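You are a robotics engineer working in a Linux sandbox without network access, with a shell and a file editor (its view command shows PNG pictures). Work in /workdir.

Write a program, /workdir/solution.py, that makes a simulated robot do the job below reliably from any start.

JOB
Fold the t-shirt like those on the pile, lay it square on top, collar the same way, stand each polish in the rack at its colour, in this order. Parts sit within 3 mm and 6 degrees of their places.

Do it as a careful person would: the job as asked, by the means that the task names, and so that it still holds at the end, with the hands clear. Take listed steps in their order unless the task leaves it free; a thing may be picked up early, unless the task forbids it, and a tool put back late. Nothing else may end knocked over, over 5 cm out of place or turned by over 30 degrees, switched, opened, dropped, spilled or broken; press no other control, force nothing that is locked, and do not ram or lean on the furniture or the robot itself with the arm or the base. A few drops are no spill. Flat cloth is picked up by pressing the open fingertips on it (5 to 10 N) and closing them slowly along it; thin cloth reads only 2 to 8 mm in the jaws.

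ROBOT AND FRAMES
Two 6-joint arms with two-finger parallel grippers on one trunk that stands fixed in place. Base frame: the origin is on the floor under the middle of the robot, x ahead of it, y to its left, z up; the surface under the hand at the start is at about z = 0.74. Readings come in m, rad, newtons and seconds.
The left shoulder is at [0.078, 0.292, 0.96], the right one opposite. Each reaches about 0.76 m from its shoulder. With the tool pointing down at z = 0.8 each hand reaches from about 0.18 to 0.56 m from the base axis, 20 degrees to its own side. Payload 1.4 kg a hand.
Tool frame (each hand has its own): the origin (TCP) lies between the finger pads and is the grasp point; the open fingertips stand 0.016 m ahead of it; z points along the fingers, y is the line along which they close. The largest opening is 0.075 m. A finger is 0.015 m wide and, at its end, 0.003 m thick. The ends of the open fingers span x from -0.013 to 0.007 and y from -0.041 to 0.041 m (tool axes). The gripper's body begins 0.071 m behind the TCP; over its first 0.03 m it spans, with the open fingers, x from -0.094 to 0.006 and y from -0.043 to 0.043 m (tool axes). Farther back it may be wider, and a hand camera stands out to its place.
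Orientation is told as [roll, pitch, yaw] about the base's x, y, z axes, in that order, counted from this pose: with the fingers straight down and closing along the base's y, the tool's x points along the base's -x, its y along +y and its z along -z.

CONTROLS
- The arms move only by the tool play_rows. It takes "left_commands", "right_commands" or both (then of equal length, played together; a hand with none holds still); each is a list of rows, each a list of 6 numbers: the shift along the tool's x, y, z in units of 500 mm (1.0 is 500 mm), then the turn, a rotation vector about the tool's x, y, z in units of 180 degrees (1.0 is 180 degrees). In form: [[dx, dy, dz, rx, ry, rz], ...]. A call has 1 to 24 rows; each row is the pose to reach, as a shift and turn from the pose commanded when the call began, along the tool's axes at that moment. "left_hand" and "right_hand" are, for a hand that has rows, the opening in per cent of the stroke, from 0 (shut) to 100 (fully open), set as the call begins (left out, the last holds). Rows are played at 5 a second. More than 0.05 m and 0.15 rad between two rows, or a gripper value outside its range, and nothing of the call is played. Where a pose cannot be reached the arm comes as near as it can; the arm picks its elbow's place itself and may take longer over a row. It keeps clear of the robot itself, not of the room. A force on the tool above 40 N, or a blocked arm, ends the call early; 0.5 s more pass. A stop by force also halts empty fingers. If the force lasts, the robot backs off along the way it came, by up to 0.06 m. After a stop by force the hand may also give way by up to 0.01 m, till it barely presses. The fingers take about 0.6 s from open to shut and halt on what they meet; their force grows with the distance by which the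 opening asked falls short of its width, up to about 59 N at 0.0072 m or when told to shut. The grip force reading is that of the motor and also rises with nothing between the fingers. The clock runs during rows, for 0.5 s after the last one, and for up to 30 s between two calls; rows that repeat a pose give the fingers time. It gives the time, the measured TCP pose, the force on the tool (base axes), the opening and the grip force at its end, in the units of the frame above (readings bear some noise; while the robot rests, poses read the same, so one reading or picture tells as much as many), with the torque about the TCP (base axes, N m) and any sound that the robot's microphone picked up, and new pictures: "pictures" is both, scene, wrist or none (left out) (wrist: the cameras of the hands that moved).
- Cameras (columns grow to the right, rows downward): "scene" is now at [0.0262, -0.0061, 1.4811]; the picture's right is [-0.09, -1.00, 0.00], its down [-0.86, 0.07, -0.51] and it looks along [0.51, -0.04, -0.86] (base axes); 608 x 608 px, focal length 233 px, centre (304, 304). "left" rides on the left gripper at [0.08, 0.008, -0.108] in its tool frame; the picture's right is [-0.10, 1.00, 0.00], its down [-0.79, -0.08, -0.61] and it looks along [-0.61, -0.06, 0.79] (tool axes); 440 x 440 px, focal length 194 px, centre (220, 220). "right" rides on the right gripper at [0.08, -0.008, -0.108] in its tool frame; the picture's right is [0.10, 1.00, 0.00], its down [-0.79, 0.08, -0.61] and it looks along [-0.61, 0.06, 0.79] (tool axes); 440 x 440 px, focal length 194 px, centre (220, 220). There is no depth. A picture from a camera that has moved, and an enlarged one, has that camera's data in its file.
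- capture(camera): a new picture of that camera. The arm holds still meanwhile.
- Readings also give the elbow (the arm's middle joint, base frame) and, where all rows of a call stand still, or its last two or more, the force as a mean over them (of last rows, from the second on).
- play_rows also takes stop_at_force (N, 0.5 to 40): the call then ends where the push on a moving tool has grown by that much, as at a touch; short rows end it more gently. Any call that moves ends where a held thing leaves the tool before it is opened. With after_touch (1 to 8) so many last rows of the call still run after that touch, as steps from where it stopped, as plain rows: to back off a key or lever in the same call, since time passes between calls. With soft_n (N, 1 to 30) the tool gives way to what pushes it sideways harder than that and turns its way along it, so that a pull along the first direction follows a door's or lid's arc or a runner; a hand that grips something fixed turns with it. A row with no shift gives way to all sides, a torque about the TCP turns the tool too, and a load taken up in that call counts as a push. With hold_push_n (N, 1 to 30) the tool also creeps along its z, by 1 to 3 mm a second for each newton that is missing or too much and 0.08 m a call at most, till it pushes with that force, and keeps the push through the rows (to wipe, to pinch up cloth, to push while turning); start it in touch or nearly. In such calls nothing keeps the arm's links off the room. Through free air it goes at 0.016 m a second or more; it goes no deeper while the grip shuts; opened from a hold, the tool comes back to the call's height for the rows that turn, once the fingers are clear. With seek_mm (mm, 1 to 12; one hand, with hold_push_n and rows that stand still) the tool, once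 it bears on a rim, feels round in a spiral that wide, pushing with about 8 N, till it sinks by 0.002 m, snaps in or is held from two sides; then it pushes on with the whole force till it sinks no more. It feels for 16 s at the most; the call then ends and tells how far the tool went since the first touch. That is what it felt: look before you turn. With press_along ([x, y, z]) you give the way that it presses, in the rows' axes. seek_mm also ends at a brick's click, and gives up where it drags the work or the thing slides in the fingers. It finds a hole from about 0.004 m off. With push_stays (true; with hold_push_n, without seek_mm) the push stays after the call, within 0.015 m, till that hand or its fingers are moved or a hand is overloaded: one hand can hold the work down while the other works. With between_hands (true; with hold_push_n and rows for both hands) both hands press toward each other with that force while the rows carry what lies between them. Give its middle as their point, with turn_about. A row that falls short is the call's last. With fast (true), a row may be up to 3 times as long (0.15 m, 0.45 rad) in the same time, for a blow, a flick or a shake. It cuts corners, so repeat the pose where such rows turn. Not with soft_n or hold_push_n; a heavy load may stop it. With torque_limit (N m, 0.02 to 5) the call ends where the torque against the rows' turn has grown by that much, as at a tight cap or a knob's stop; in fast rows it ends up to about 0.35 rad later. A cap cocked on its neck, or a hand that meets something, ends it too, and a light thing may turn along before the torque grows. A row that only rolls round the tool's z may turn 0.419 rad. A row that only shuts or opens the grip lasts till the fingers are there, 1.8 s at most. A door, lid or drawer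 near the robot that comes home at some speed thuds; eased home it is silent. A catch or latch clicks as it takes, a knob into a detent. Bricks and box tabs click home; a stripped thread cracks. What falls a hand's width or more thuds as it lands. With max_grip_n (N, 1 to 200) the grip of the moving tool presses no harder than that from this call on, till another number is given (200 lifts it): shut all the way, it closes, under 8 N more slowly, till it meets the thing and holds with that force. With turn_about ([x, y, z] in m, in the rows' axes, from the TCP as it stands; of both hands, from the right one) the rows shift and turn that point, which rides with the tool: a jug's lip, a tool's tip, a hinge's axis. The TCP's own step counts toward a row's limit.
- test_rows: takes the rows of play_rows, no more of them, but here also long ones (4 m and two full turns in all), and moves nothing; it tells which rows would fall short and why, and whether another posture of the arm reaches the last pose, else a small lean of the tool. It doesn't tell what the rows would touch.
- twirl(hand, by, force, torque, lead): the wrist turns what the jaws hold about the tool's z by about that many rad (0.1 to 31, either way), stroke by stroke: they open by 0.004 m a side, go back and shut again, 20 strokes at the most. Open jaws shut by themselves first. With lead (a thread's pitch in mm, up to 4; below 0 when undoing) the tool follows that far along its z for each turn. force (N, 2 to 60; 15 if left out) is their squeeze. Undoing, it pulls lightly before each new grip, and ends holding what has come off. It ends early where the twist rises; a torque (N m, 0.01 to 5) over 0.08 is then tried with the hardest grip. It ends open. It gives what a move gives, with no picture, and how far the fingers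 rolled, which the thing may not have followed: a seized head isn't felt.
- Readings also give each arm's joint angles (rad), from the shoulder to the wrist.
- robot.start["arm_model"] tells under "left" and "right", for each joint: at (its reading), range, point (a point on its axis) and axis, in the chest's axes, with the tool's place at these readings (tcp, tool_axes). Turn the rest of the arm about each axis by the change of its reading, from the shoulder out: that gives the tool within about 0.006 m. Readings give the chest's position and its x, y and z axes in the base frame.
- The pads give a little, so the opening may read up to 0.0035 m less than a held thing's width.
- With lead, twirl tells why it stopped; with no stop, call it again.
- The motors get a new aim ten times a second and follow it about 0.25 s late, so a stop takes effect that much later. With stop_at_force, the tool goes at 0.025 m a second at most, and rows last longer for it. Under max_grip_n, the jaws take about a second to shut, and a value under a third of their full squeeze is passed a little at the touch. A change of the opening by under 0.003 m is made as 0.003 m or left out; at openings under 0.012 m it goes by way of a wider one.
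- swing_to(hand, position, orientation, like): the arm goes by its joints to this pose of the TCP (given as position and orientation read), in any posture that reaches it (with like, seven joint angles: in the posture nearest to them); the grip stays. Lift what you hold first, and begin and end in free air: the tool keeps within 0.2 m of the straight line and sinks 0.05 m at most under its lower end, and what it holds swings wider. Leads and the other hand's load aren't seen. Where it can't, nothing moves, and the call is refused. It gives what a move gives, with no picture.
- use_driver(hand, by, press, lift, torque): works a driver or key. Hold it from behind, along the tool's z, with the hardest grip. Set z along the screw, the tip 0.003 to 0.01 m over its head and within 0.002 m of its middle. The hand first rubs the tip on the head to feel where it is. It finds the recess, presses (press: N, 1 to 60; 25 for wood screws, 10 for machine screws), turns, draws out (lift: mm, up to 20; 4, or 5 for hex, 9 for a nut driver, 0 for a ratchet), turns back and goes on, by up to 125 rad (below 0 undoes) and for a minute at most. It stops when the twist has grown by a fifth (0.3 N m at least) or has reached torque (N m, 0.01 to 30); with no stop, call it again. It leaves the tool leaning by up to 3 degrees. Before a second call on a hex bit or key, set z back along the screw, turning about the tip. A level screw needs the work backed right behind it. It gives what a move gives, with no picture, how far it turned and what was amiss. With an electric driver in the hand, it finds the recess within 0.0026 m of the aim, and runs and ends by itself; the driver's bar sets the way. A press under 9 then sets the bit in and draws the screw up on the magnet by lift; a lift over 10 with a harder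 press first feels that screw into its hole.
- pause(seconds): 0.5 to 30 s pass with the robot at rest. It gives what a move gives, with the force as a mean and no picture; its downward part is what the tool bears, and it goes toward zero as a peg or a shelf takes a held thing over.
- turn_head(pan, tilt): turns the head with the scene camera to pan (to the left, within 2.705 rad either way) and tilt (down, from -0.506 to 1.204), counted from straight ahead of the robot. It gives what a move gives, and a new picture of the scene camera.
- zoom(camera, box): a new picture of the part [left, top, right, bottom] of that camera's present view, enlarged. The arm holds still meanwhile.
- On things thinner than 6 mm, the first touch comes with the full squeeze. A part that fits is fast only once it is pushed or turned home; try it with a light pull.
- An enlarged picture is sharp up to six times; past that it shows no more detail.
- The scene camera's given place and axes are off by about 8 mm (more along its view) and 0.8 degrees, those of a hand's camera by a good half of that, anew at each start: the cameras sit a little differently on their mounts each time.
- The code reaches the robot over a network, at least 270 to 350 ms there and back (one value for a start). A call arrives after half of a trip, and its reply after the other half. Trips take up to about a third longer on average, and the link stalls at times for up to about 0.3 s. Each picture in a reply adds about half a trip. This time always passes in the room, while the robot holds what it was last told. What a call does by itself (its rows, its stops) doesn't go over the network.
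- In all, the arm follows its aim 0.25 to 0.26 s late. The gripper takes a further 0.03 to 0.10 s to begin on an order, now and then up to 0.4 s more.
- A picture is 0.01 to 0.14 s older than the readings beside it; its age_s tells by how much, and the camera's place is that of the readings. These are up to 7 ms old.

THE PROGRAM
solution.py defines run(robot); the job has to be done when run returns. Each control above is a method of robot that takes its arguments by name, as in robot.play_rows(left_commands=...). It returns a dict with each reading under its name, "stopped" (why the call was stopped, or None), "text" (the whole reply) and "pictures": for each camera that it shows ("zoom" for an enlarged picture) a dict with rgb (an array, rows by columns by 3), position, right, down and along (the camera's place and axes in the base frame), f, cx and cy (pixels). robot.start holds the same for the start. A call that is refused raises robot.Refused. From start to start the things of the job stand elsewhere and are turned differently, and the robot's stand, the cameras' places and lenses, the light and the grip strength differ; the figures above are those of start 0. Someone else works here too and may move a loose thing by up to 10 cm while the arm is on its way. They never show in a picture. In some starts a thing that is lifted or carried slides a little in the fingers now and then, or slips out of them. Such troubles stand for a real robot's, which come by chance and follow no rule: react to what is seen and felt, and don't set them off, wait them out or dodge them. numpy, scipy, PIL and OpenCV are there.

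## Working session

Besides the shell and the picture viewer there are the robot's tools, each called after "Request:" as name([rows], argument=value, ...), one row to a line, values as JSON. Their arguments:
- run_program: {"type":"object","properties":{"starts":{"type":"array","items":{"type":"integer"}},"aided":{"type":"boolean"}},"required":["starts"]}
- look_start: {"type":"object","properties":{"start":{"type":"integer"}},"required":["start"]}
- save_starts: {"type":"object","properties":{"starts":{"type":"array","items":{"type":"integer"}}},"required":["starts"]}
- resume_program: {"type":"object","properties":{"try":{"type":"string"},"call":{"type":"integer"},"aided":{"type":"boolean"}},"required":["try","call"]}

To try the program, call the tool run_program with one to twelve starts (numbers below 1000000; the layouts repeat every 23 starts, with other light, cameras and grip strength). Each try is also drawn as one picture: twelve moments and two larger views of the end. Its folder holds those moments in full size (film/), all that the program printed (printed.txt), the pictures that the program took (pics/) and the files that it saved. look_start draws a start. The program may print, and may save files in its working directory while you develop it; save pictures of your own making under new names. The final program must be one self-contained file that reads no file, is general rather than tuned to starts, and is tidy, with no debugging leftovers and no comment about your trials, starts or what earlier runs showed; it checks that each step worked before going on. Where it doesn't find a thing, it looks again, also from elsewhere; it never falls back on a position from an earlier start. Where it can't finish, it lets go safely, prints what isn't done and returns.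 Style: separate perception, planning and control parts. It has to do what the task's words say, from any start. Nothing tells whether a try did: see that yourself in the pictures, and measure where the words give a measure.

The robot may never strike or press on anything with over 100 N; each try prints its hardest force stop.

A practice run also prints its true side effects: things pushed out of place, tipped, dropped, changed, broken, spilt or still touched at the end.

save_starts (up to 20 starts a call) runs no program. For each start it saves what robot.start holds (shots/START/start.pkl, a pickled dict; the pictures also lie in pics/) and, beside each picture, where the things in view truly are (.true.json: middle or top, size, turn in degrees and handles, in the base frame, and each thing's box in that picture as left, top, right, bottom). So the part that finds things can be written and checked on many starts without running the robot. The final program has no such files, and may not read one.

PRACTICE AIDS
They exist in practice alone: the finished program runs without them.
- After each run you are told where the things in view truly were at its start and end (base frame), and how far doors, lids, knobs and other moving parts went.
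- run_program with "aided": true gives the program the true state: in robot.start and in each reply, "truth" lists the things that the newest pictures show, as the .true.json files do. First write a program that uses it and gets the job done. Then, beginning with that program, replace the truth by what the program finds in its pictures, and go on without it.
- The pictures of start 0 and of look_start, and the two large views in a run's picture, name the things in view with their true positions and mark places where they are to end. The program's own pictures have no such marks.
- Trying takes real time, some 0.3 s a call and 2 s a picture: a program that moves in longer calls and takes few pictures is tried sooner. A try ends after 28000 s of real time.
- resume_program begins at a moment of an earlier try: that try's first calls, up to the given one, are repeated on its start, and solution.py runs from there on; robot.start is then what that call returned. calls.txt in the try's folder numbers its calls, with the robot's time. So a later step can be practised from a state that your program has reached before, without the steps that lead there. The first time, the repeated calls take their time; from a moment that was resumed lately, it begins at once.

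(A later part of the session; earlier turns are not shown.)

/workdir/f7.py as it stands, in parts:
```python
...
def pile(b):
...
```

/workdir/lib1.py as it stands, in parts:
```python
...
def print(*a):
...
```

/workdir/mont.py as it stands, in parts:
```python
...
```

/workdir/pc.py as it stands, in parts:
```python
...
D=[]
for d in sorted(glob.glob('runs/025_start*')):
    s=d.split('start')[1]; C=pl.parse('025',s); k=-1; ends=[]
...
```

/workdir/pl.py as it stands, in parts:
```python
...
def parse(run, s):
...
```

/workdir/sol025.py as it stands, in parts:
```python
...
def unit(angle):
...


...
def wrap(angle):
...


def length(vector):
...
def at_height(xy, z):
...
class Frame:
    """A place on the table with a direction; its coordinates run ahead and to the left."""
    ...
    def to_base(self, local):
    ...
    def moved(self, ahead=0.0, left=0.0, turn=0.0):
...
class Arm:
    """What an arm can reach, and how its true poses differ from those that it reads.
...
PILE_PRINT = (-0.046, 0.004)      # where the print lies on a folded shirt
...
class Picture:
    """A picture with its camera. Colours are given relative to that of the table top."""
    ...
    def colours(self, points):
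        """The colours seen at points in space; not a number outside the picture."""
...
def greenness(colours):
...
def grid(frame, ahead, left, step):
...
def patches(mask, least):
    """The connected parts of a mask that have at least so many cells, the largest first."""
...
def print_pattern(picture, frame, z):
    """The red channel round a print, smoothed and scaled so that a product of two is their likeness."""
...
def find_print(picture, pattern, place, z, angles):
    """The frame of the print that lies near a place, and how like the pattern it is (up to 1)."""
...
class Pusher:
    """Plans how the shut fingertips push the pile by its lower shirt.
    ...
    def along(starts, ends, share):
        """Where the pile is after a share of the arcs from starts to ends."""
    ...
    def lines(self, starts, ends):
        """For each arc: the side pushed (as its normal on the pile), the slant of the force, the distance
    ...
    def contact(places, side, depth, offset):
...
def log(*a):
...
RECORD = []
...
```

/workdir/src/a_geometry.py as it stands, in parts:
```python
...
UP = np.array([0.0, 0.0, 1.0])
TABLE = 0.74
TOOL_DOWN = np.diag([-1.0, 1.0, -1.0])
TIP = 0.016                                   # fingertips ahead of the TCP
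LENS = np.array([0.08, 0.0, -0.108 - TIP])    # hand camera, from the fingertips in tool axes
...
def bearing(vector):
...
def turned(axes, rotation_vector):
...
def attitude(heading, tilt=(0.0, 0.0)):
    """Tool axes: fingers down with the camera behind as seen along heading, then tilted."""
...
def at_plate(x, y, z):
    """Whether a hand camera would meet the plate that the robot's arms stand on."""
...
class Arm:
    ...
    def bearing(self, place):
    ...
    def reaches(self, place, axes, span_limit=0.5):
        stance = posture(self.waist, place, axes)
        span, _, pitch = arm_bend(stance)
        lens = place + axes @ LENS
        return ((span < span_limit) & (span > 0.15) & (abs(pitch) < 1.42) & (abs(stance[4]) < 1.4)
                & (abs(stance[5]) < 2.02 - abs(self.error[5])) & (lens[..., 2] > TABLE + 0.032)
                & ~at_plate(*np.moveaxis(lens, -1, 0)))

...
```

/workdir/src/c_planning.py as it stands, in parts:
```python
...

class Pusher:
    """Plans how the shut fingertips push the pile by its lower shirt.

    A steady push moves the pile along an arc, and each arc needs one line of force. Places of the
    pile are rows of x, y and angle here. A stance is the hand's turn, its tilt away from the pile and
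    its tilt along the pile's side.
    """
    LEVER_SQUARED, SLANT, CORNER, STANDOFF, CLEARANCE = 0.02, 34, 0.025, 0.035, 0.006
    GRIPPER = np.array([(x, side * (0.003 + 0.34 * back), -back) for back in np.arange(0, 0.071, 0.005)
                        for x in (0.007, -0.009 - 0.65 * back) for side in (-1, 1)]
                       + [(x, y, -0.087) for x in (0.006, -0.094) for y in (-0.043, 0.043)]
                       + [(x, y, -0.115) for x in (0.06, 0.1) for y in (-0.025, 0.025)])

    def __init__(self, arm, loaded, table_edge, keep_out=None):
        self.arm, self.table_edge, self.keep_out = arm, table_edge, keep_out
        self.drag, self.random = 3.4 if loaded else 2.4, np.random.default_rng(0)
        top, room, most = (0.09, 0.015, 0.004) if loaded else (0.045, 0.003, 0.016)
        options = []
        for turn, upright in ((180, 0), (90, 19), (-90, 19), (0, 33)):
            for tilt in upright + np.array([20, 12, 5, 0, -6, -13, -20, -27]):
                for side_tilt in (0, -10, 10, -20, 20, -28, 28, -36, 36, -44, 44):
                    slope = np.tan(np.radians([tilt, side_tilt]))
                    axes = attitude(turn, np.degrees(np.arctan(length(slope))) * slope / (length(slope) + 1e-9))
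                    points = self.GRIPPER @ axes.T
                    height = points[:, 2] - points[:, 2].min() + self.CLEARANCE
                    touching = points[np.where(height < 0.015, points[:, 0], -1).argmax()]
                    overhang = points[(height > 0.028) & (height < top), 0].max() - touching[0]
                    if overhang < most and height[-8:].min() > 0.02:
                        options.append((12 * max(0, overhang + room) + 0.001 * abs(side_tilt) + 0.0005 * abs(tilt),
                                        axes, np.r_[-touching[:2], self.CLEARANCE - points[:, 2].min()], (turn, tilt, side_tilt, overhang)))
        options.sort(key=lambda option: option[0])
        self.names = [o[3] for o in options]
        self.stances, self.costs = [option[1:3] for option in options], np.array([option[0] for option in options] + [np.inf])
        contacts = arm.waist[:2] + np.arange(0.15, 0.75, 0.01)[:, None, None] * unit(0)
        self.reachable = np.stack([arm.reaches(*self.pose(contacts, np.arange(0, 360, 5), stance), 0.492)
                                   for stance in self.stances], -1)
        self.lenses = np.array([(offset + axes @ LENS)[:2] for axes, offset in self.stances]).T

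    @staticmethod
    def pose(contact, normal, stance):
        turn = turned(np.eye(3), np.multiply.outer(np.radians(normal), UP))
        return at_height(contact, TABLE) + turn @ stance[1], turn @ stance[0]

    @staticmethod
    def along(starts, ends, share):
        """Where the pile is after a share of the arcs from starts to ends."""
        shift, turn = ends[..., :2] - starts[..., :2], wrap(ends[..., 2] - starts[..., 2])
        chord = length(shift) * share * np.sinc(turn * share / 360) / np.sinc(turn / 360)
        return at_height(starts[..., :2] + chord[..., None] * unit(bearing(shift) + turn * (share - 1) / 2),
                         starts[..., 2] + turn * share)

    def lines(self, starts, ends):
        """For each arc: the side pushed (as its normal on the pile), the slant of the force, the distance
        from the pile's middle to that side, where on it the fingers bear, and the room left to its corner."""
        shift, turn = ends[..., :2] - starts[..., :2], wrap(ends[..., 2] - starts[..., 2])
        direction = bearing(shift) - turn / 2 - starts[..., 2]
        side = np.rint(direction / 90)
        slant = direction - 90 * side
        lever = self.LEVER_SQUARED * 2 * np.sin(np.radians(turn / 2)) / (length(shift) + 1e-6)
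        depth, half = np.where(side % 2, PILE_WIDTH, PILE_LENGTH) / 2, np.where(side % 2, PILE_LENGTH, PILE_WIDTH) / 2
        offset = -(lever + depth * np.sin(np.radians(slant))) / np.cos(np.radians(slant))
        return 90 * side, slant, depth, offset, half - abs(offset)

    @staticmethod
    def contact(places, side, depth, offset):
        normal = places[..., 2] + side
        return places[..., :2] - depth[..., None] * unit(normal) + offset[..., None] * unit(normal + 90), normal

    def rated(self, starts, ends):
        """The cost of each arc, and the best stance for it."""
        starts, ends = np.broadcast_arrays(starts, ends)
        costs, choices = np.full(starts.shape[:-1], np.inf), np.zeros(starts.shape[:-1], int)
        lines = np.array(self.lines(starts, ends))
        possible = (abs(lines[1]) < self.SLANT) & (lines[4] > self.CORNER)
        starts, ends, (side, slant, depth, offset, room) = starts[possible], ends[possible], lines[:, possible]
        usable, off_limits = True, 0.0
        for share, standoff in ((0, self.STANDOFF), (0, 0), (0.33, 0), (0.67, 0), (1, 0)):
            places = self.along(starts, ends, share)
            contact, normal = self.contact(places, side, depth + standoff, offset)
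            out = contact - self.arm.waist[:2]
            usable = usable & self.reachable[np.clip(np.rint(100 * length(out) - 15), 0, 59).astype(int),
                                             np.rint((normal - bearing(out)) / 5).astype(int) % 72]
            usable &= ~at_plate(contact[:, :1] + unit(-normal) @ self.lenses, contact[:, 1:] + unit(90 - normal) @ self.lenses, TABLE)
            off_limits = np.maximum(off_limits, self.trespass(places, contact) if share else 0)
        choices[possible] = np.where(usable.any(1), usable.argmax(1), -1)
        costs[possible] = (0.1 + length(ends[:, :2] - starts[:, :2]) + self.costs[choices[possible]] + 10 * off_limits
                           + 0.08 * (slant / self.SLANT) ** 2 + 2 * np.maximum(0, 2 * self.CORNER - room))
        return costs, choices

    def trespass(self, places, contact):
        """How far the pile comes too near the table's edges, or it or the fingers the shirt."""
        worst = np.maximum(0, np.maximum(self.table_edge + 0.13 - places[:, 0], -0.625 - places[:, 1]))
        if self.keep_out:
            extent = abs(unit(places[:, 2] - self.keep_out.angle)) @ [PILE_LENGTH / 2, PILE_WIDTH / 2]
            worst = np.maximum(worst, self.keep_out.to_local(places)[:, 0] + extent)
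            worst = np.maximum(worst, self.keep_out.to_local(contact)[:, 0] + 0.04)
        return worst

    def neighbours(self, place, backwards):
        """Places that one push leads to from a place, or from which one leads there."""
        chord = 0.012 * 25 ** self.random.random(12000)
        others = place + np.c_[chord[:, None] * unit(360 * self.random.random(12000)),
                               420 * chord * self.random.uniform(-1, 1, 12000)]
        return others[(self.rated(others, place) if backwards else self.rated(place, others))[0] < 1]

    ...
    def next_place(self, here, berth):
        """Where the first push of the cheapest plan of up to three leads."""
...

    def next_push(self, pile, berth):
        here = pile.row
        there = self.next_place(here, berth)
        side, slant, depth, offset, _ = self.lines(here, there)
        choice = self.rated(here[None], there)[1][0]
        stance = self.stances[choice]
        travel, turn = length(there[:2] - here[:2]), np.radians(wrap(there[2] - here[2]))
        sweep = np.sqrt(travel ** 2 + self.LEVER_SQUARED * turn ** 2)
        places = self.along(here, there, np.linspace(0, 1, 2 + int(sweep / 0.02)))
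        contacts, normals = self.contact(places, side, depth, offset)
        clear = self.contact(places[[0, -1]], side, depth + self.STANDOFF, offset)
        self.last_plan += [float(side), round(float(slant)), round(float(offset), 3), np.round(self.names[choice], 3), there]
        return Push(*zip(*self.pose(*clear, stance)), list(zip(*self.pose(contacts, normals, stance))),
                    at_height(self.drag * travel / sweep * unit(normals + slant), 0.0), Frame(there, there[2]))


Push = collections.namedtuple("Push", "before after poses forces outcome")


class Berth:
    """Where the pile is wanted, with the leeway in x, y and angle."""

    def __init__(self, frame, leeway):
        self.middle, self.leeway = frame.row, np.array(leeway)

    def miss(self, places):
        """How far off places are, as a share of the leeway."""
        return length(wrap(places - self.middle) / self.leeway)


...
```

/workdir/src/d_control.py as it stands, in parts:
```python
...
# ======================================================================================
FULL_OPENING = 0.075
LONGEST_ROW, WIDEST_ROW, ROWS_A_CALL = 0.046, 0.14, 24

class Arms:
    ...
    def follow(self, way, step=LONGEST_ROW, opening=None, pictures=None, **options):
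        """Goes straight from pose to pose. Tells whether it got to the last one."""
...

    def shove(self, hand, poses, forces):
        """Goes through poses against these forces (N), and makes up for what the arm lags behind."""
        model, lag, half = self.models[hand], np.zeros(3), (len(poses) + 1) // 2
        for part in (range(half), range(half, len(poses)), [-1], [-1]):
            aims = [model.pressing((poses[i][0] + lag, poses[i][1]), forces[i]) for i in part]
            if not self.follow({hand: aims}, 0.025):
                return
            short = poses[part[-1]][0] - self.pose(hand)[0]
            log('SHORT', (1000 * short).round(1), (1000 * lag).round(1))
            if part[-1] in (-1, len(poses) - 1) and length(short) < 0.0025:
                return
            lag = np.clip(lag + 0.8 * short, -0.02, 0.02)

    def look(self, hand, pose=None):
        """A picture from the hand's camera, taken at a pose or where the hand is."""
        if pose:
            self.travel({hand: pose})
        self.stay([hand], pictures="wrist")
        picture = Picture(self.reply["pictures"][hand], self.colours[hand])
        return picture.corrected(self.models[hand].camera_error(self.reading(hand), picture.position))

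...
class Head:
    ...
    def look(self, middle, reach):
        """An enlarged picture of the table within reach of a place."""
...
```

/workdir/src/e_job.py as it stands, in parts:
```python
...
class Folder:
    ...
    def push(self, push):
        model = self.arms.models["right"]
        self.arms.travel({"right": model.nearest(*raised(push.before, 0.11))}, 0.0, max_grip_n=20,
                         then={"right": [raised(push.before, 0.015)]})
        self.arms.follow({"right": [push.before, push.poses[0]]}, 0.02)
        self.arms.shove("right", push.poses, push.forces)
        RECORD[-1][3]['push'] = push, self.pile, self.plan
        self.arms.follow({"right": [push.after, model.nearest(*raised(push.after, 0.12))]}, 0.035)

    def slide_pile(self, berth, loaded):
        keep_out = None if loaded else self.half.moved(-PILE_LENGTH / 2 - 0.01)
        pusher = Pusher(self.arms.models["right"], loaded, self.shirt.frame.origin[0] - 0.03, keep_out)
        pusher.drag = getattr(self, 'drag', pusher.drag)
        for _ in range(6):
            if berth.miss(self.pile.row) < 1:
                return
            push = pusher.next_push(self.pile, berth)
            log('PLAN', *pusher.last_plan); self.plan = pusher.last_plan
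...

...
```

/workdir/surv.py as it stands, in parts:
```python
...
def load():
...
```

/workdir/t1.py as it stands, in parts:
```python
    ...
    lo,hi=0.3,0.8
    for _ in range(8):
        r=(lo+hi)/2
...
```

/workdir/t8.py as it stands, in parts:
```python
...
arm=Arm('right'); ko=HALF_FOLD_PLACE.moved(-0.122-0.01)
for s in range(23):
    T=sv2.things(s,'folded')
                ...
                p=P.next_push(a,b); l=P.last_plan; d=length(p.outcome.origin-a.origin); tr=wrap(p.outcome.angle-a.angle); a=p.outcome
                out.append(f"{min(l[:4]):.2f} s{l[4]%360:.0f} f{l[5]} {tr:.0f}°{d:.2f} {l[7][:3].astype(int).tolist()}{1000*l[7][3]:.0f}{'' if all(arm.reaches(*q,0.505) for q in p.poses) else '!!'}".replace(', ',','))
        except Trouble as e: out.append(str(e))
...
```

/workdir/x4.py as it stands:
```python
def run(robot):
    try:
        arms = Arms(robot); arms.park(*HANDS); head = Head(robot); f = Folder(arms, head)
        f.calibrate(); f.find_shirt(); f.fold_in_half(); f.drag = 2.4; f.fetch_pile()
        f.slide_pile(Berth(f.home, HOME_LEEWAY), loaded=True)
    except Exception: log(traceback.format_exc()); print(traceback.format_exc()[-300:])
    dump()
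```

View /workdir/m.png

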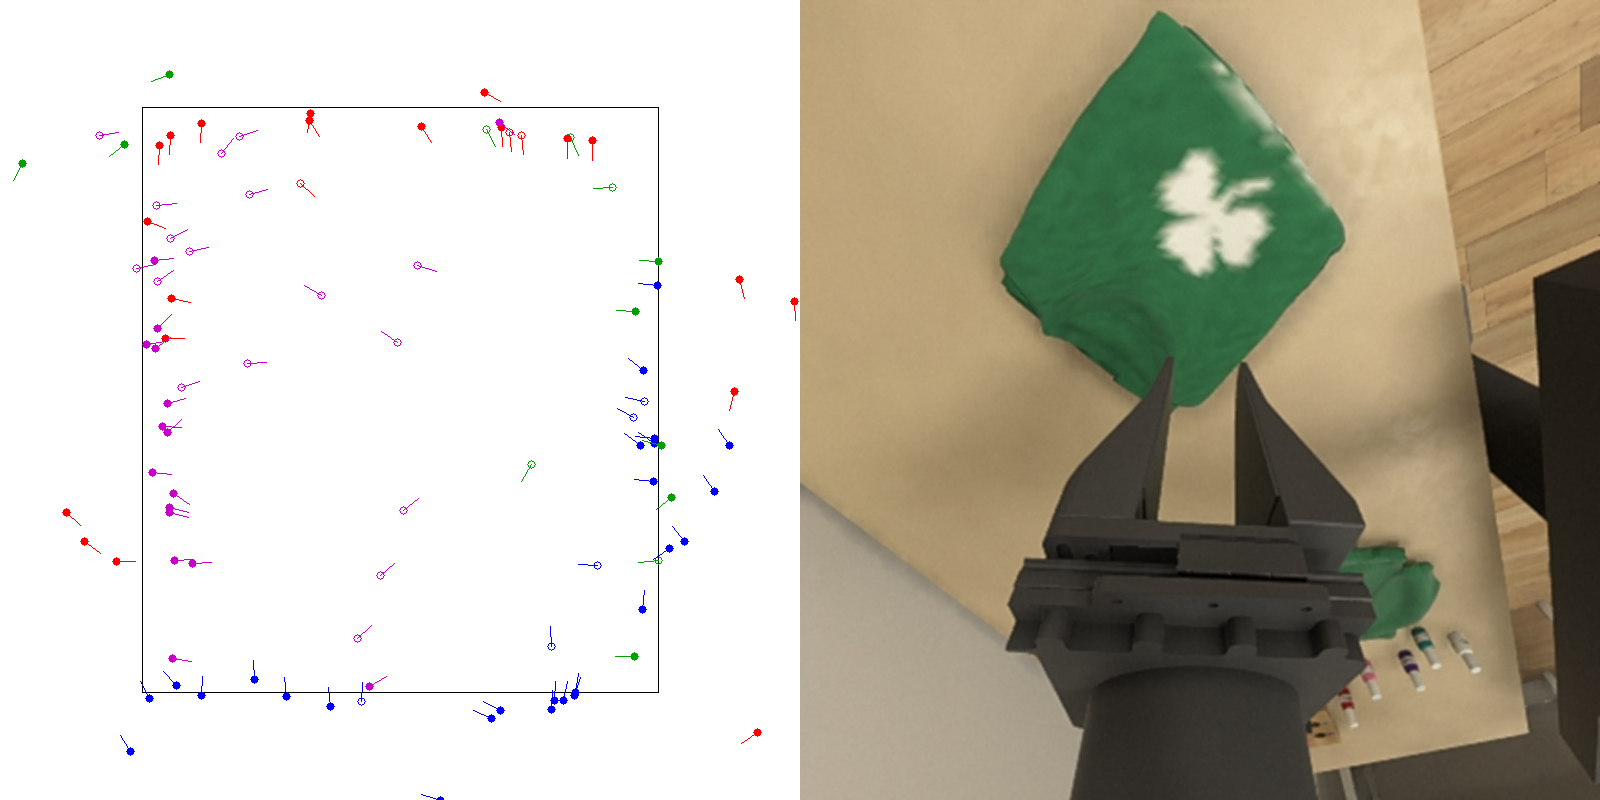

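```bash
cd /workdir && cat > po.py <<'EOF'
import glob, json, pl, cv2, numpy as np
from sol025 import *
M=[]
for d in sorted(glob.glob('runs/025_start*')):
    s=d.split('start')[1]; C=pl.parse('025',s); e=C[0]['est0']; top=C[0]['before'][-1]
    fs=[f for f in sorted(glob.glob(d+'/pics/*_right.json'))][6]; j=json.load(open(fs)); j['rgb']=cv2.imread(fs[:-4]+'png')[...,::-1]
    p=Picture(j,np.median(j['rgb'][:100].reshape(-1,3),0) if 0 else (210,180,140))
    # uncorrected camera: align by the print
    g=grid(Frame(e,0),0.16,0.16,0.002); c=p.colours(at_height(g,0.779)); cl=ndimage.binary_fill_holes(greenness(c)>0.22); w=patches(cl&(c[...,0]>0.6),50)
    if not w: continue
    import pickle
    if not M: pat=print_pattern(p,Frame(g[w[0]].mean(0),e[2]),0.779)
    m,l=find_print(p,pat,g[w[0]].mean(0),0.779,e[2]+np.arange(-12,13,4))
    f=m.moved(-PILE_PRINT[0],-PILE_PRINT[1]); g=f.to_base(np.stack(np.mgrid[0.15:-0.15:300j,0.15:-0.15:300j],-1))
    c=p.colours(at_height(g,0.772)); M.append((greenness(c)>0.2)|ndimage.binary_fill_holes(greenness(c)>0.2)); im=np.nan_to_num(c)
m=np.mean(M,0); out=np.dstack([255*m]*3).astype(np.uint8).copy()
h=cv2.convexHull(np.argwhere(patches(m>0.6,100)[0])[:,::-1].astype(np.int32)); h=cv2.approxPolyDP(h,2,True)[:,0]
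print([(round(0.15-y/1000,3),round(0.15-x/1000,3)) for x,y in h.tolist()])
cv2.rectangle(out,(42,28),(257,272),(0,0,255),1); cv2.polylines(out,[h],True,(0,255,0))
cv2.imwrite('m.png',cv2.resize(np.hstack([out,np.clip(im[...,::-1]*(140,180,210),0,255).astype(np.uint8)]),None,fx=2,fy=2))
EOF
python3 po.py
```

```text
[(0.094, -0.102), (0.076, -0.111), (0.01, -0.109), (-0.066, -0.1), (-0.113, -0.088), (-0.12, -0.068), (-0.119, -0.037), (-0.105, 0.076), (-0.099, 0.092), (-0.093, 0.096), (0.08, 0.095), (0.114, 0.077), (0.115, -0.056)]
```

View /workdir/m.png

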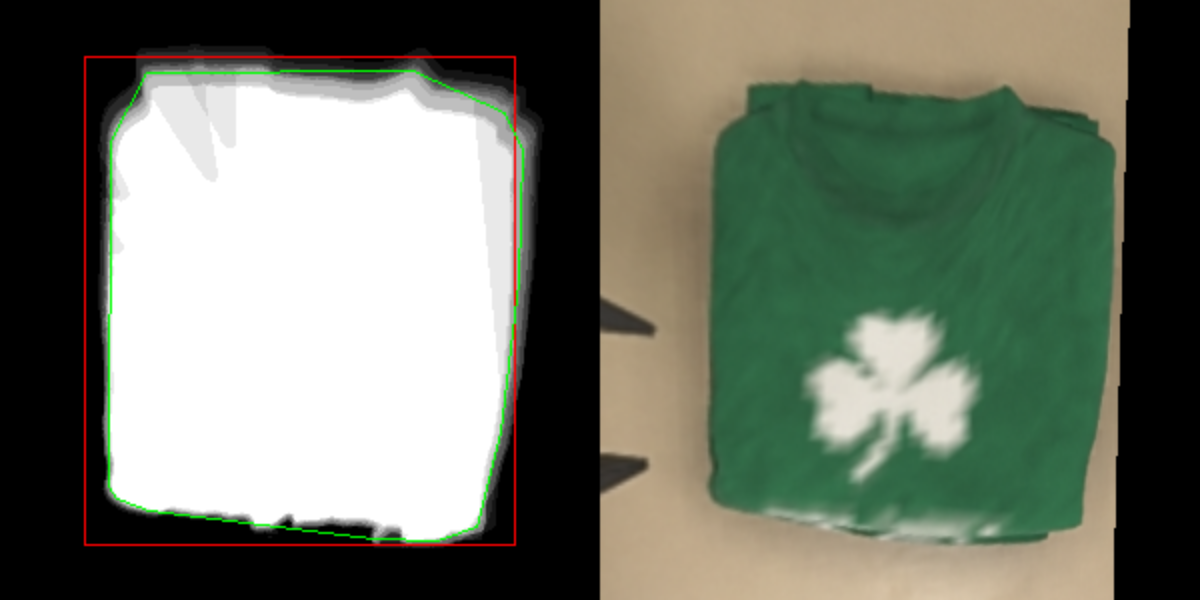

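```bash
cd /workdir && awk '/^PLAN/{n++} n==5||n==6||n==10' runs/025_start11/log.txt | grep -v "SHORT\|find_pile\|PILE" | cut -c1-130; python3 - <<'EOF'
import pickle,numpy as np
D=pickle.load(open('/workdir/p025.pkl','rb'))
import collections
T=collections.defaultdict(list)
for c in D:
    b=np.array(c['before'])
    if len(b)==2 and np.hypot(*(b[0,:2]-b[1,:2]))<0.02 and abs((b[0,2]-b[1,2]+180)%360-180)<8:
        T[(c['st'][0],c['st'][1],c['side'])].append(int(1000*(c['zerr'])-c['short'][-1][5]) if c['short'] else 99)
for k in sorted(T): print(k,T[k])
EOF
```

```text
PLAN inf 0.733 0.935 9 -180.0 28 0.006 [180.     20.      0.     -0.007] [ 0.3961 -0.4636 54.7811]
 189.8 push:1036 r8 p [ 0.431 -0.189  0.766] err [-2  3  2] rot [0 0 0] F [1 0 2] gap 0.0 28 
 191.3 push:1038 r3 p [ 0.42  -0.222  0.747] err [-3  3 -2] rot [0 1 0] F [ 3  3 -1] gap 0.0 28 
 193.0 shove:906 r4 p [ 0.453 -0.285  0.753] err [3 6 1] rot [ 1 -1  0] F [-8 -2  1] gap 0.0 28 
 194.6 shove:906 r4 p [ 0.472 -0.359  0.758] err [ 3  9 10] rot [ 1 -1  1] F [-6  1  3] gap 0.0 28 
 195.8 shove:906 r1 p [ 0.473 -0.359  0.757] err [ 4 10 16] rot [ 1 -1  1] F [-3  2  8] gap 0.0 28 
 197.1 shove:906 r1 p [ 0.473 -0.359  0.757] err [ 4 10 22] rot [ 1 -1  1] F [-3  3  7] gap 0.0 28 
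 199.2 push:1041 r6 p [ 0.492 -0.332  0.867] err [-1  0 -3] rot [0 1 0] F [-7 -2 -2] gap 0.0 28 
   truth [0.369, -0.428, 0.771] 48.0
   truth [0.365, -0.422, 0.75] 50.0
PLAN inf 0.622 0.836 9 -90.0 4 0.062 [180.     20.    -10.     -0.007] [ 0.4419 -0.513  24.9547]
 206.9 push:1036 r13 p [ 0.295 -0.281  0.768] err [0 2 4] rot [1 0 0] F [-2 -1  2] gap 0.0 28 
 208.4 push:1038 r3 p [ 0.319 -0.305  0.751] err [-2  2  1] rot [0 0 0] F [-2  0 -3] gap 0.0 29 
 210.1 shove:906 r4 p [ 0.387 -0.334  0.758] err [-1  4  4] rot [0 0 1] F [-4  0  4] gap 0.0 28 
 211.8 shove:906 r4 p [ 0.451 -0.388  0.76 ] err [ 3  4 13] rot [-1 -1  1] F [-7  2  7] gap 0.0 28 
 213.0 shove:906 r1 p [ 0.451 -0.387  0.759] err [ 6  2 21] rot [-2 -1  1] F [-2  2 10] gap 0.0 29 
 214.0 shove:906 r1 p [ 0.451 -0.387  0.759] err [ 9  0 25] rot [-3 -1  0] F [-2  4 11] gap 0.0 28 
 216.1 push:1041 r6 p [ 0.433 -0.353  0.867] err [ 1  0 -3] rot [0 0 0] F [ 2  0 -3] gap 0.0 28 
   truth [0.411, -0.505, 0.771] 11.0
   truth [0.416, -0.491, 0.75] 13.0
PLAN 0.275 0.45 0.669 9 -0.0 -25 0.03 [180.     20.      0.     -0.007] [ 0.4804 -0.5736 31.1268]
 283.4 push:1036 r24 p [ 0.317 -0.603  0.863] err [0 1 0] rot [0 0 1] F [ 1 -1 -1] gap 0.0 28 
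 285.6 push:1036 r7 p [ 0.303 -0.633  0.767] err [1 0 3] rot [0 0 0] F [0 0 1] gap 0.0 28 
 287.2 push:1038 r3 p [ 0.329 -0.614  0.746] err [-4  2 -3] rot [0 1 0] F [-1  4  1] gap 0.0 28 
 288.5 shove:906 r2 p [ 0.351 -0.62   0.754] err [-5 -3  0] rot [-1  1  0] F [-4  6  0] gap 0.0 29 
 289.6 shove:906 r1 p [ 0.358 -0.62   0.755] err [-5 -6  5] rot [-1  1 -1] F [-2 -1  2] gap 0.0 28 
 290.7 shove:906 r1 p [ 0.358 -0.62   0.754] err [-4 -8  9] rot [-1  0 -1] F [-1 -2  4] gap 0.0 28 
 291.8 shove:906 r1 p [ 0.359 -0.621  0.754] err [ -2 -10  13] rot [-1 -1 -1] F [-2 -3  5] gap 0.0 28 
 294.0 push:1041 r6 p [ 0.329 -0.638  0.866] err [ 2 -2 -4] rot [0 0 0] F [ 0  0 -2] gap 0.0 28 
   truth [0.478, -0.568, 0.771] 29.0
   truth [0.478, -0.562, 0.75] 32.0
(90.0, 39.0, 270.0) [11]
(180.0, -20.0, 90.0) [-1, 10]
(180.0, -13.0, 90.0) [0, 0, 1]
(180.0, -6.0, 90.0) [2]
(180.0, 0.0, 90.0) [-1, 2, 3, 4]
(180.0, 0.0, 180.0) [-2]
(180.0, 5.0, 0.0) [0]
(180.0, 5.0, 180.0) [-2]
(180.0, 12.0, 0.0) [2, 4, 0, 0, 1, 0]
(180.0, 12.0, 180.0) [-5, 3, 1, -2, 7]
(180.0, 12.0, 270.0) [7, 10, -1, -5]
(180.0, 20.0, 0.0) [6, 18]
(180.0, 20.0, 90.0) [29]
(180.0, 20.0, 180.0) [25, 3, 2]
(180.0, 20.0, 270.0) [29]
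```

```bash
cd /workdir && cat > pf.py <<'EOF'
import pickle, numpy as np
from sol025 import *
D=pickle.load(open('p025.pkl','rb')); P=Pusher(Arm('right'),0,0.2)
HULL=np.array([(0.094,-0.102),(0.076,-0.111),(0.01,-0.109),(-0.066,-0.1),(-0.113,-0.088),(-0.12,-0.068),(-0.119,-0.037),(-0.105,0.076),(-0.093,0.096),(0.08,0.095),(0.114,0.077),(0.115,-0.056)])[::-1]
def box(a,b,c,d): return np.array([(a,c),(-b,c),(-b,-d),(a,-d)])
E=[]
for c in D:
    b=np.array(c['before'])
    if len(b)<2 or c['notes'] or len(c['short'])<2 or c['zerr']>0.005: continue
    if np.hypot(*(b[0,:2]-b[1,:2]))>0.022 or abs(wrap(b[0,2]-b[1,2]))>9: continue
    here=np.array(c['est0'][:3]); there=np.array(c['there']); side,slant,depth,off,_=P.lines(here,there)
    t=np.linspace(0,1,80); con,nrm=P.contact(P.along(here,there,t),side,depth,off)
    sh=np.array(c['short'])[:,:2]/1000
    con=con-np.c_[[np.interp(t,[0,0.5,1],[sh[0,k],sh[0,k],sh[1,k]]) for k in (0,1)]].T
    pre=con[0]-np.linspace(0.04,0.003,14)[:,None]*unit(nrm[0])
    E.append((np.r_[pre,con],b[0],np.array(c['after'][0]),c))
paths=np.array([e[0] for e in E]); B=np.array([e[1] for e in E]); A=np.array([e[2] for e in E])
def sim(c2,mu,cof,poly,paths=paths,B=B):
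    S=B.copy(); e=np.roll(poly,-1,0)-poly; N=np.c_[-e[:,1],e[:,0]]/length(e)[:,None]
    if N[0]@(-poly[0])<0: N=-N
    R=lambda a:np.stack([unit(a),unit(a+90)],-1)
    prev=None
    for k in range(1,paths.shape[1]):
        Rm=R(S[:,2]); q=np.einsum('nji,nj->ni',Rm,paths[:,k]-S[:,:2]); v=np.einsum('nji,nj->ni',Rm,paths[:,k]-paths[:,k-1])
        pen=((q[:,None]-poly)*N).sum(-1); i=pen.argmin(1); d=pen.min(1); n=N[i]; tt=np.c_[-n[:,1],n[:,0]]
        vn=(v*n).sum(1); sc=np.clip(d/np.maximum(vn,1e-6),0,1); v=n*np.maximum(d,0)[:,None]+tt*((v*tt).sum(1)*sc)[:,None]
        r=q-cof; w=np.c_[-r[:,1],r[:,0]]; M=np.eye(2)+w[:,:,None]*w[:,None]/c2
        f=np.linalg.solve(M,v[...,None])[...,0]; fn,ft=(f*n).sum(1),(f*tt).sum(1)
        sl=abs(ft)>mu*fn; g=n+mu*np.sign(ft)[:,None]*tt; g=g*(np.maximum(d,0)/np.maximum(np.einsum('ni,nij,nj->n',n,M,g),0.05))[:,None]
        f=np.where(sl[:,None],g,f)*(d>0)[:,None]; om=(w*f).sum(1)/c2; vel=f+om[:,None]*np.array([cof[1],-cof[0]])
        S=S+np.c_[np.einsum('nij,nj->ni',Rm,vel),np.degrees(om)]
    return S
def res(x,kind):
    poly=HULL*(1+x[4]) if kind=='hull' else box(*(np.array([0.11,0.11,0.1,0.1])+x[4:8]))
    return (wrap(sim(abs(x[0]),abs(x[1]),x[2:4],poly)-A)/[0.006,0.006,3]).ravel()
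if __name__=='__main__':
  print(len(E))
  for kind in ('hull','box'):
    best=min((optimize.least_squares(res,np.r_[c2,mu,0,0,0,0,0,0],args=(kind,),loss='cauchy',x_scale=[.002,.2,.005,.005,.01,.005,.005,.005],diff_step=None,max_nfev=30) for c2 in (0.005,0.009,0.014) for mu in (0.4,0.9)),key=lambda r:r.cost)
    print(kind,best.cost,best.x); r=res(best.x,kind).reshape(-1,3)*[6,6,3]; print(np.median(abs(r),0))
    if kind=='hull': r0=r
  for e,a,b in zip(E,r0,r): c=e[3]; print(c['s'],int(c['side']),int(c['slant']),int(1000*c['off']),[int(k) for k in c['st']],'moved',np.round((e[2]-e[1])*[1000,1000,1]).astype(int),a.round().astype(int),b.round().astype(int))
EOF
python3 pf.py
```

```text
33
hull 50.59016071327457 [0.0086 0.1953 0.0113 0.003  0.0378 0.     0.     0.    ]
[6.157  4.718  3.0819]
box 57.154121940533564 [ 0.0074  0.2958  0.0017 -0.006  -0.0021  0.0146 -0.0032 -0.0073]
[2.8065 5.1473 5.0388]
0 90 -1 79 [180, 0, -44] moved [-1 15 -9] [3 3 1] [ 3 -4  3]
0 90 -19 -96 [180, -13, -44] moved [ 7 21 11] [ -7 -21 -11] [ -7 -21 -11]
1 90 -28 -89 [180, -6, -36] moved [3 8 8] [-6  5 -6] [ 1 13 11]
11 180 -23 -57 [180, 12, 44] moved [-48 -50  36] [-1  3  3] [-1 13  9]
11 0 22 -70 [180, 5, -44] moved [-52 265  31] [-1  0 -3] [14 -1  0]
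11 180 16 56 [180, 12, 0] moved [  4 -23  -8] [-10   0   1] [-2  5 -3]
11 0 -14 57 [180, 12, 0] moved [ 13  31 -10] [-3 -6  6] [1 3 2]
11 0 -4 -56 [180, 20, 0] moved [19  6  7] [-1  1 -1] [-1  3 -1]
11 270 5 -57 [90, 39, 0] moved [ 45 -62  25] [3 1 0] [ 1  0 -2]
11 180 17 34 [180, 12, 36] moved [-22 -23 -13] [-7  1  0] [1 5 3]
11 0 -25 30 [180, 20, 0] moved [20  8  0] [-8 -5  2] [ 0 -2  1]
13 270 -6 30 [180, 12, 0] moved [ -4 -37  -6] [2 5 3] [0 7 2]
13 270 0 -69 [180, 12, 0] moved [ 2 -4  2] [-1 -3  1] [-1 -2  0]
13 90 -28 -97 [180, 0, -44] moved [15 37 25] [-15 -37 -25] [-15 -37 -25]
14 90 -12 -86 [180, -20, -44] moved [ 6 27 12] [-10 -22 -13] [-9 12 22]
15 90 -32 -83 [180, 0, -36] moved [ 3 14 10] [-7  5 -7] [ 2 11 12]
15 270 22 -70 [180, 20, 0] moved [-10 -63  21] [ 2  2 -3] [ 5  1 -7]
2 90 -34 -78 [180, -13, -36] moved [ 8 23 12] [-14  -6  -8] [-7 -2  7]
2 270 11 -17 [180, 20, 0] moved [  1 -68  11] [ 5 -1 -1] [ 7 -1 -7]
21 0 -11 -26 [180, 12, 0] moved [89 28 16] [ -2 -18   4] [ -2 -15   3]
21 180 -23 -57 [180, 0, 28] moved [-68 -43  39] [-5  4  3] [-2 13 12]
21 0 11 -80 [180, 12, -10] moved [ -1 129  37] [ 7 29  3] [ 4 25  9]
21 0 -21 54 [180, 12, 0] moved [20 54 -8] [  2 -12   6] [ 6 -4  1]
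5 270 -2 -71 [180, 12, 0] moved [ -5 -11   6] [ -2 -10   3] [-2 -9  1]
5 90 -19 -97 [180, -13, -44] moved [12  8 17] [-12  -8 -17] [-12  -8 -17]
6 90 -33 -97 [180, 0, -44] moved [4 3 8] [-4 -3 -8] [-4 -3 -8]
7 180 -19 -57 [180, 5, 20] moved [-54 -40  31] [-1  2  6] [ 5 13  7]
7 0 10 -61 [180, 12, -20] moved [  7 232  49] [24  6  2] [3 1 3]
7 180 18 57 [180, 12, 0] moved [  6 -32 -12] [-12   4   1] [-2  7 -5]
7 0 -20 70 [180, 12, 0] moved [25 46 -6] [-8 -3  1] [-3  4 -5]
7 180 18 54 [180, 20, 10] moved [-23 -44 -25] [-9 -5  1] [-10 -35 -37]
9 270 -34 75 [180, 12, 36] moved [-54 -44  -3] [17 -3 -3] [15  1 -4]
9 90 -14 -80 [180, -20, -44] moved [ 53 165  81] [ -56 -154  -81] [ -46 -117  -39]
```

```bash
cd /workdir && grep -H "HALF" runs/025_start*/log.txt | sed 's/runs.025_//; s/.log.txt//' | cut -c1-80; python3 mont.py 6 260 runs/025_start*/a_half.png
```

```text
start0:HALF F(0.5025,-0.0694,73.8) 0.9891127943992615 0.2559684064267715
start1:HALF F(0.5020,-0.0683,71.7) 0.9883995652198792 0.2460140061238665
start11:HALF F(0.5082,-0.0539,73.1) 0.9836750626564026 0.2499117549162908
start13:HALF F(0.5072,-0.0702,68.7) 0.9962573051452637 0.2564334582009903
start14:HALF F(0.5052,-0.0565,74.3) 0.9987854957580566 0.25582739167719093
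start15:HALF F(0.5050,-0.0572,70.6) 0.9211330413818359 0.23549147020293562
start2:HALF F(0.5059,-0.0601,72.6) 0.9927626848220825 0.2558921856873848
start21:HALF F(0.5061,-0.0585,71.6) 0.9987096190452576 0.25521992591477854
start5:HALF F(0.5058,-0.0661,73.9) 0.9952960014343262 0.24908193138465065
start6:HALF F(0.5057,-0.0534,72.0) 0.9938236474990845 0.24375408483674327
start7:HALF F(0.5089,-0.0579,71.4) 0.8858518600463867 0.2429941761061353
start9:HALF F(0.5042,-0.0592,72.3) 0.9856040477752686 0.24443094802112017
```

View /workdir/m.png

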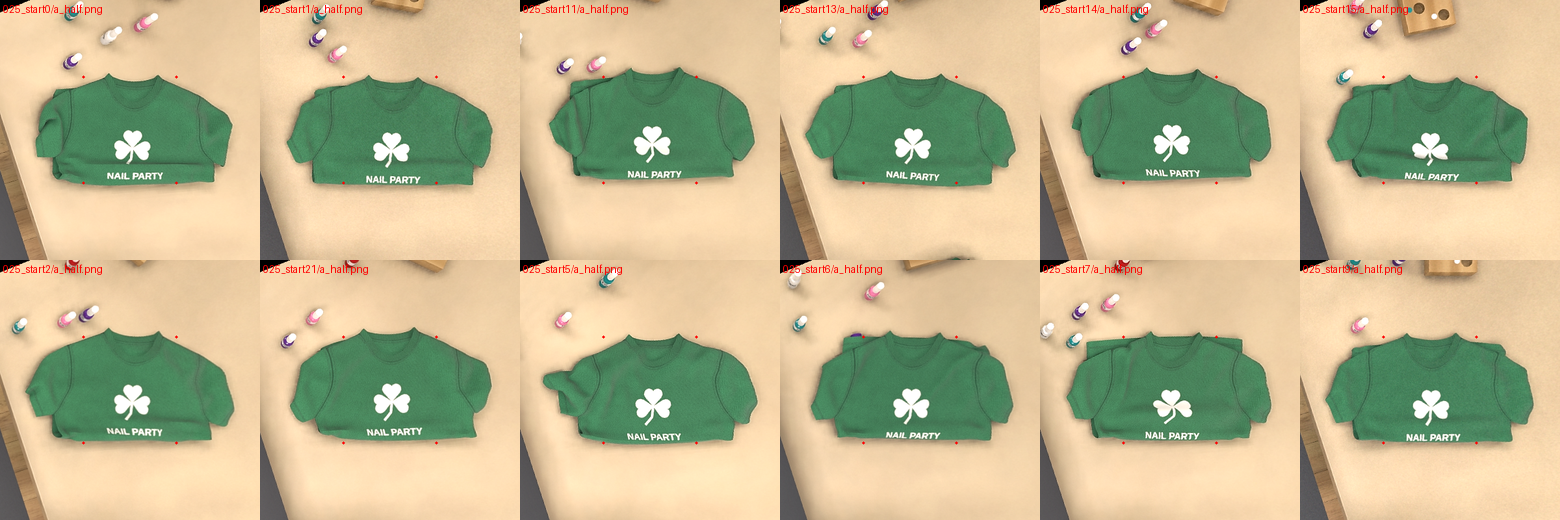

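```bash
cd /workdir && python3 - <<'EOF'
s = open('src/c_planning.py').read()
a = s.index('class Pusher:'); b = s.index('    def trespass')
s = s[:a] + '''class Pusher:
    """Plans how the fingertips push the pile by its lower shirt.

    A steady push moves the pile along an arc, and each arc needs one line of force. Places of the
    pile are rows of x, y and angle here.
    """
    # The straight part of each side: its inward normal, its distance from the middle, and its two ends.
    SIDES = np.array([(-5, 0.115, -0.062, 0.052), (86, 0.105, -0.065, 0.07),
                      (180, 0.113, -0.057, 0.05), (270, 0.097, -0.07, 0.06)])
    LEVER_SQUARED, SLANT, STANDOFF, CLEARANCE, LONGEST = 0.008, 13, 0.035, 0.003, 0.15
    GRIPPER = np.array([(x, side * (0.003 + 0.34 * back), -back) for back in np.arange(0, 0.071, 0.005)
                        for x in (0.007, -0.009 - 0.65 * back) for side in (-1, 1)]
                       + [(x, y, -0.087) for x in (0.006, -0.094) for y in (-0.043, 0.043)]
                       + [(x, y, -0.115) for x in (0.06, 0.1) for y in (-0.025, 0.025)])

    def __init__(self, arm, loaded, table_edge, keep_out=None):
        self.arm, self.table_edge, self.keep_out = arm, table_edge, keep_out
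        self.random = np.random.default_rng(0)
        stances = [self.stance(turn, upright + tilt, side_tilt, loaded)
                   for turn, upright in ((180, 0), (90, 19), (-90, 19), (0, 33)) for tilt in (11, 4, 0, -6, -13, -20)
                   for side_tilt in (0, -10, 10, -20, 20, -28, 28, -36, 36, -44, 44)]
        self.stances = sorted((stance for stance in stances if stance.cost < 0.3), key=lambda stance: stance.cost)
        self.costs = np.array([stance.cost for stance in self.stances] + [np.inf])
        self.lenses = np.array([(stance.offset + stance.axes @ LENS)[:2] for stance in self.stances]).T
        contacts = arm.waist[:2] + np.arange(0.15, 0.75, 0.01)[:, None, None] * unit(0)
        self.reachable = np.stack([arm.reaches(*self.pose(contacts, np.arange(0, 360, 5), stance), 0.492)
                                   for stance in self.stances], -1)

    def stance(self, turn, tilt, side_tilt, loaded):
        """How the hand stands for a push along x: turned, tilted away from the pile and tilted along its side."""
        slope = np.tan(np.radians([tilt, side_tilt]))
        axes = attitude(turn, np.degrees(np.arctan(length(slope))) * slope / (length(slope) + 1e-9))
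        points = self.GRIPPER @ axes.T
        height = points[:, 2] - points[:, 2].min() + self.CLEARANCE
        touching = np.where(height < 0.01, points[:, 0], -1).argmax()
        overhang = points[(height > 0.028) & (height < (0.09 if loaded else 0.045)), 0].max() - points[touching, 0]
        jaws_level = turn % 180 == 0 and side_tilt == 0
        cost = ((30 * max(0, overhang + 0.004) if loaded else 12 * max(0, overhang + 0.001)) + 0.001 * abs(side_tilt)
                + 0.0003 * abs(tilt) + 0.06 * (not jaws_level) + 10 * max(0, height[touching] - 0.006) + (height[-8:].min() < 0.02))
        offset = np.r_[-points[touching, 0], 0 if jaws_level else -points[touching, 1], self.CLEARANCE - points[:, 2].min()]
        return Stance(cost, axes, offset, FULL_OPENING * jaws_level, (turn, tilt, side_tilt, overhang))

    @staticmethod
    def pose(contact, normal, stance):
        turn = turned(np.eye(3), np.multiply.outer(np.radians(normal), UP))
        return at_height(contact, TABLE) + turn @ stance.offset, turn @ stance.axes

    @staticmethod
    def along(starts, ends, share):
        """Where the pile is after a share of the arcs from starts to ends."""
        shift, turn = ends[..., :2] - starts[..., :2], wrap(ends[..., 2] - starts[..., 2])
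        chord = length(shift) * share * np.sinc(turn * share / 360) / np.sinc(turn / 360)
        return at_height(starts[..., :2] + chord[..., None] * unit(bearing(shift) + turn * (share - 1) / 2),
                         starts[..., 2] + turn * share)

    def lines(self, starts, ends):
        """For each arc: the side that is pushed, the slant of the force, and where along the side it bears."""
        shift, turn = ends[..., :2] - starts[..., :2], wrap(ends[..., 2] - starts[..., 2])
        direction = bearing(shift) - turn / 2 - starts[..., 2]
        side = self.SIDES[np.rint(direction / 90).astype(int) % 4]
        slant = wrap(direction - side[..., 0])
        lever = self.LEVER_SQUARED * 2 * np.sin(np.radians(turn / 2)) / (length(shift) + 1e-6)
        return side, slant, -(lever + side[..., 1] * np.sin(np.radians(slant))) / np.cos(np.radians(slant))

    @staticmethod
    def contact(places, side, offset, standoff=0.0):
        normal = places[..., 2] + side[..., 0]
        back = (side[..., 1] + standoff)[..., None] * unit(normal)
        return places[..., :2] - back + offset[..., None] * unit(normal + 90), normal

    def rated(self, starts, ends):
        """The cost of each arc, and the best stance for it."""
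        starts, ends = np.broadcast_arrays(starts, ends)
        costs, choices = np.full(starts.shape[:-1], np.inf), np.zeros(starts.shape[:-1], int)
        side, slant, offset = self.lines(starts, ends)
        room = np.minimum(offset - side[..., 2], side[..., 3] - offset)
        possible = (abs(slant) < self.SLANT) & (room > 0)
        starts, ends, side, slant, offset, room = (values[possible] for values in (starts, ends, side, slant, offset, room))
        usable, off_limits = True, 0.0
        for share, standoff in ((0, self.STANDOFF), (0, 0), (0.33, 0), (0.67, 0), (1, 0)):
            places = self.along(starts, ends, share)
            contact, normal = self.contact(places, side, offset, standoff)
            out = contact - self.arm.waist[:2]
            usable = usable & self.reachable[np.clip(np.rint(100 * length(out) - 15), 0, 59).astype(int),
                                             np.rint((normal - bearing(out)) / 5).astype(int) % 72]
            usable &= ~at_plate(contact[:, :1] + unit(-normal) @ self.lenses,
                                contact[:, 1:] + unit(90 - normal) @ self.lenses, TABLE)
            off_limits = np.maximum(off_limits, self.trespass(places, contact) if share else 0)
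        choices[possible] = np.where(usable.any(1), usable.argmax(1), -1)
        costs[possible] = (0.1 + length(ends[:, :2] - starts[:, :2]) + self.costs[choices[possible]] + 10 * off_limits
                           + 0.08 * (slant / self.SLANT) ** 2 + 3 * np.maximum(0, 0.015 - room))
        return costs, choices

''' + s[b:]
a = s.index('    def next_push'); b = s.index('class Berth')
s = s[:a] + '''    def next_push(self, pile, berth):
        """The next push, cut short if it is too long to be foreseen well."""
        there = self.next_place(pile.row, berth)
        side, slant, offset = self.lines(pile.row, there)
        stance = self.stances[self.rated(pile.row[None], there)[1][0]]
        sweep = np.hypot(length(there[:2] - pile.origin), np.sqrt(self.LEVER_SQUARED) * np.radians(wrap(there[2] - pile.angle)))
        share = 1 / np.ceil(sweep / (self.LONGEST + stance.opening * 2))
        places = self.along(pile.row, there, np.linspace(0, share, 2 + int(share * sweep / 0.015)))
        if stance.opening:
            offset = np.clip(offset, side[2] + 0.03, side[3] - 0.03)
        self.last_plan += [side[0], round(float(slant)), round(float(offset), 3), np.round(stance.name, 3), places[-1]]
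        return Push(*zip(*self.pose(*self.contact(places[[0, -1]], side, offset, self.STANDOFF), stance)),
                    list(zip(*self.pose(*self.contact(places, side, offset), stance))), stance.opening,
                    Frame(places[-1], places[-1, 2]))


Stance = collections.namedtuple("Stance", "cost axes offset opening name")
Push = collections.namedtuple("Push", "before after poses opening outcome")


''' + s[b:]
s = s.replace("420 * chord * self.random.uniform(-1, 1, 12000)", "600 * chord * self.random.uniform(-1, 1, 12000)").replace("12000", "24000")
open('src/c_planning.py', 'w').write(s)
s = open('src/d_control.py').read()
s = s.replace("FULL_OPENING = 0.075\n", "")
a = s.index('    def shove'); b = s.index('    def look(self, hand')
s = s[:a] + '''    def shove(self, hand, poses):
        """Goes through poses against a drag, and makes up for what the arm lags behind at the end."""
        if self.follow({hand: poses + poses[-1:]}, 0.022):
            onward = at_height(unit(bearing(poses[-1][0] - poses[-2][0])), 0.0)
            lag = (poses[-1][0] - self.pose(hand)[0]) @ onward
            log('SHORT', (1000 * (poses[-1][0] - self.pose(hand)[0])).round(1), np.round([1000 * lag, 0, 0], 1))
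            if lag > 0.003:
                self.follow({hand: [(poses[-1][0] + min(lag, 0.02) * onward, poses[-1][1])]})

''' + s[b:]
open('src/d_control.py', 'w').write(s)
s = open('src/a_geometry.py').read()
s = s.replace("TIP = 0.016 ", "FULL_OPENING = 0.075\nTIP = 0.016 ").replace("(span > 0.15)", "(span > 0.17)")
open('src/a_geometry.py', 'w').write(s)
s = open('src/e_job.py').read()
s = s.replace("0.11))}, 0.0, max_grip_n=20,", "0.11))}, push.opening,")
s = s.replace("push.poses, push.forces)\n        RECORD[-1][3]['push'] = push, self.pile, self.plan", "push.poses)\n        RECORD[-1][3]['push'] = push.poses, push.opening, self.pile.row, self.plan")
s = s.replace("        pusher.drag = getattr(self, 'drag', pusher.drag)\n", "").replace("for _ in range(6):", "for _ in range(8):")
open('src/e_job.py', 'w').write(s)
EOF
sed -i "s/ {l\[7\]\[:3\].astype(int).tolist()}{1000\*l\[7\]\[3\]:.0f}/ {l[7][:3].astype(int).tolist()}/" t8.py; ./mk.sh x4.py >/dev/null; sed -i 's/for s in range(23)/for s in (0,1,4,5,7,9,11,13,21)/' t8.py; python3 t8.py | cut -c1-220
```

```text
0 F(0.4720,-0.5700,5.0) 0.234
     | 0.68 s86 f-2 -15°0.06 [180,4,-44] | 0.42 s86 f-7 46°0.10 [180,0,-36] | 0.44 s86 f-4 46°0.10 [180,-6,-44]
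     | 0.57 s180 f10 -28°0.07 [180,11,0] | 0.35 s270 f-1 -25°0.09 [90,30,-10] | 0.26 s270 f-1 -25°0.09 [90,30,0]
1 F(0.4250,-0.5690,-12.0) 0.184
     | 0.53 s86 f-3 35°0.09 [180,4,-28] | 0.47 s86 f-3 35°0.09 [180,4,-44] | 0.17 s355 f-2 23°0.07 [180,4,0]
     | 0.57 s180 f10 -37°0.10 [180,11,0] | 0.33 s270 f4 -28°0.07 [90,30,0] | 0.20 s270 f4 -28°0.07 [180,11,0]
4 F(0.4320,-0.6160,-15.0) 0.184
     | 0.58 s86 f0 36°0.11 [180,4,-36] | 0.50 s86 f-1 37°0.11 [180,0,-44] | 0.18 s355 f1 24°0.08 [180,4,0]
     | 0.62 s180 f12 -38°0.09 [180,11,0] | 0.36 s270 f1 -30°0.10 [90,30,0] | 0.20 s270 f1 -30°0.10 [180,11,0]
5 F(0.4550,-0.5780,-29.0) 0.184
     | 0.50 s86 f-8 54°0.13 [180,0,-36] | 0.47 s86 f-9 28°0.07 [180,-6,-44] | 0.43 s86 f-6 28°0.07 [180,-13,-28]
     | 0.72 s355 f8 -25°0.07 [180,11,0] | 0.52 s270 f-8 -29°0.11 [180,11,10]!! | 0.43 s270 f-8 -29°0.11 [180,11,10] | 0.33 s270 f-8 -29°0.11 [180,11,10]
7 F(0.4060,-0.5630,23.0) 0.184
     | 0.70 s86 f-1 33°0.11 [180,-13,-44] | 0.24 s355 f1 26°0.14 [180,4,0]
     | 0.56 s180 f4 -42°0.13 [180,11,0] | 0.32 s270 f-1 -17°0.11 [180,11,-36]
9 F(0.5245,-0.5805,-19.3) 0.234
     | 0.55 s86 f0 34°0.10 [180,-6,-44] | 0.60 s86 f-4 34°0.10 [180,-13,-44] | 0.62 s86 f-2 30°0.11 [180,-20,-20]
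     | 0.71 s355 f5 -30°0.09 [180,11,0] | 0.51 s270 f-1 -24°0.11 [180,11,20] | 0.41 s270 f-1 -24°0.11 [180,11,20] | 0.30 s270 f-1 -24°0.11 [180,11,20]
11 F(0.4820,-0.5740,31.0) 0.184
     | 0.91 s355 f11 -33°0.07 [-90,23,0] | 0.60 s86 f-2 42°0.13 [180,-13,-44] | 0.77 s180 f10 -10°0.03 [180,0,44] | 0.47 s86 f-10 26°0.07 [180,-6,-44] | 0.43 s86 f-6 25°0.07 [180,-13,-28]
     | 0.64 s180 f12 -32°0.08 [180,11,0] | 0.39 s270 f-8 -9°0.09 [90,30,-10] | 0.29 s270 f-8 -9°0.09 [90,30,0]
13 F(0.4340,-0.4880,4.0) 0.234
     | 0.51 s86 f-6 62°0.11 [180,4,-28] | 0.15 s355 f-3 16°0.04 [180,4,0]
     | 0.56 s180 f5 -31°0.07 [180,11,0] | 0.33 s270 f8 -47°0.09 [90,30,0]
21 F(0.3520,-0.5040,-1.0) 0.184
     | 0.48 s86 f-4 33°0.09 [180,0,0] | 0.25 s355 f-6 50°0.09 [180,4,0]
     | 0.49 s180 f8 -62°0.13 [180,11,0] | 0.19 s270 f6 -21°0.05 [180,11,0]
0.08312082290649414 0.9215848445892334 51
```

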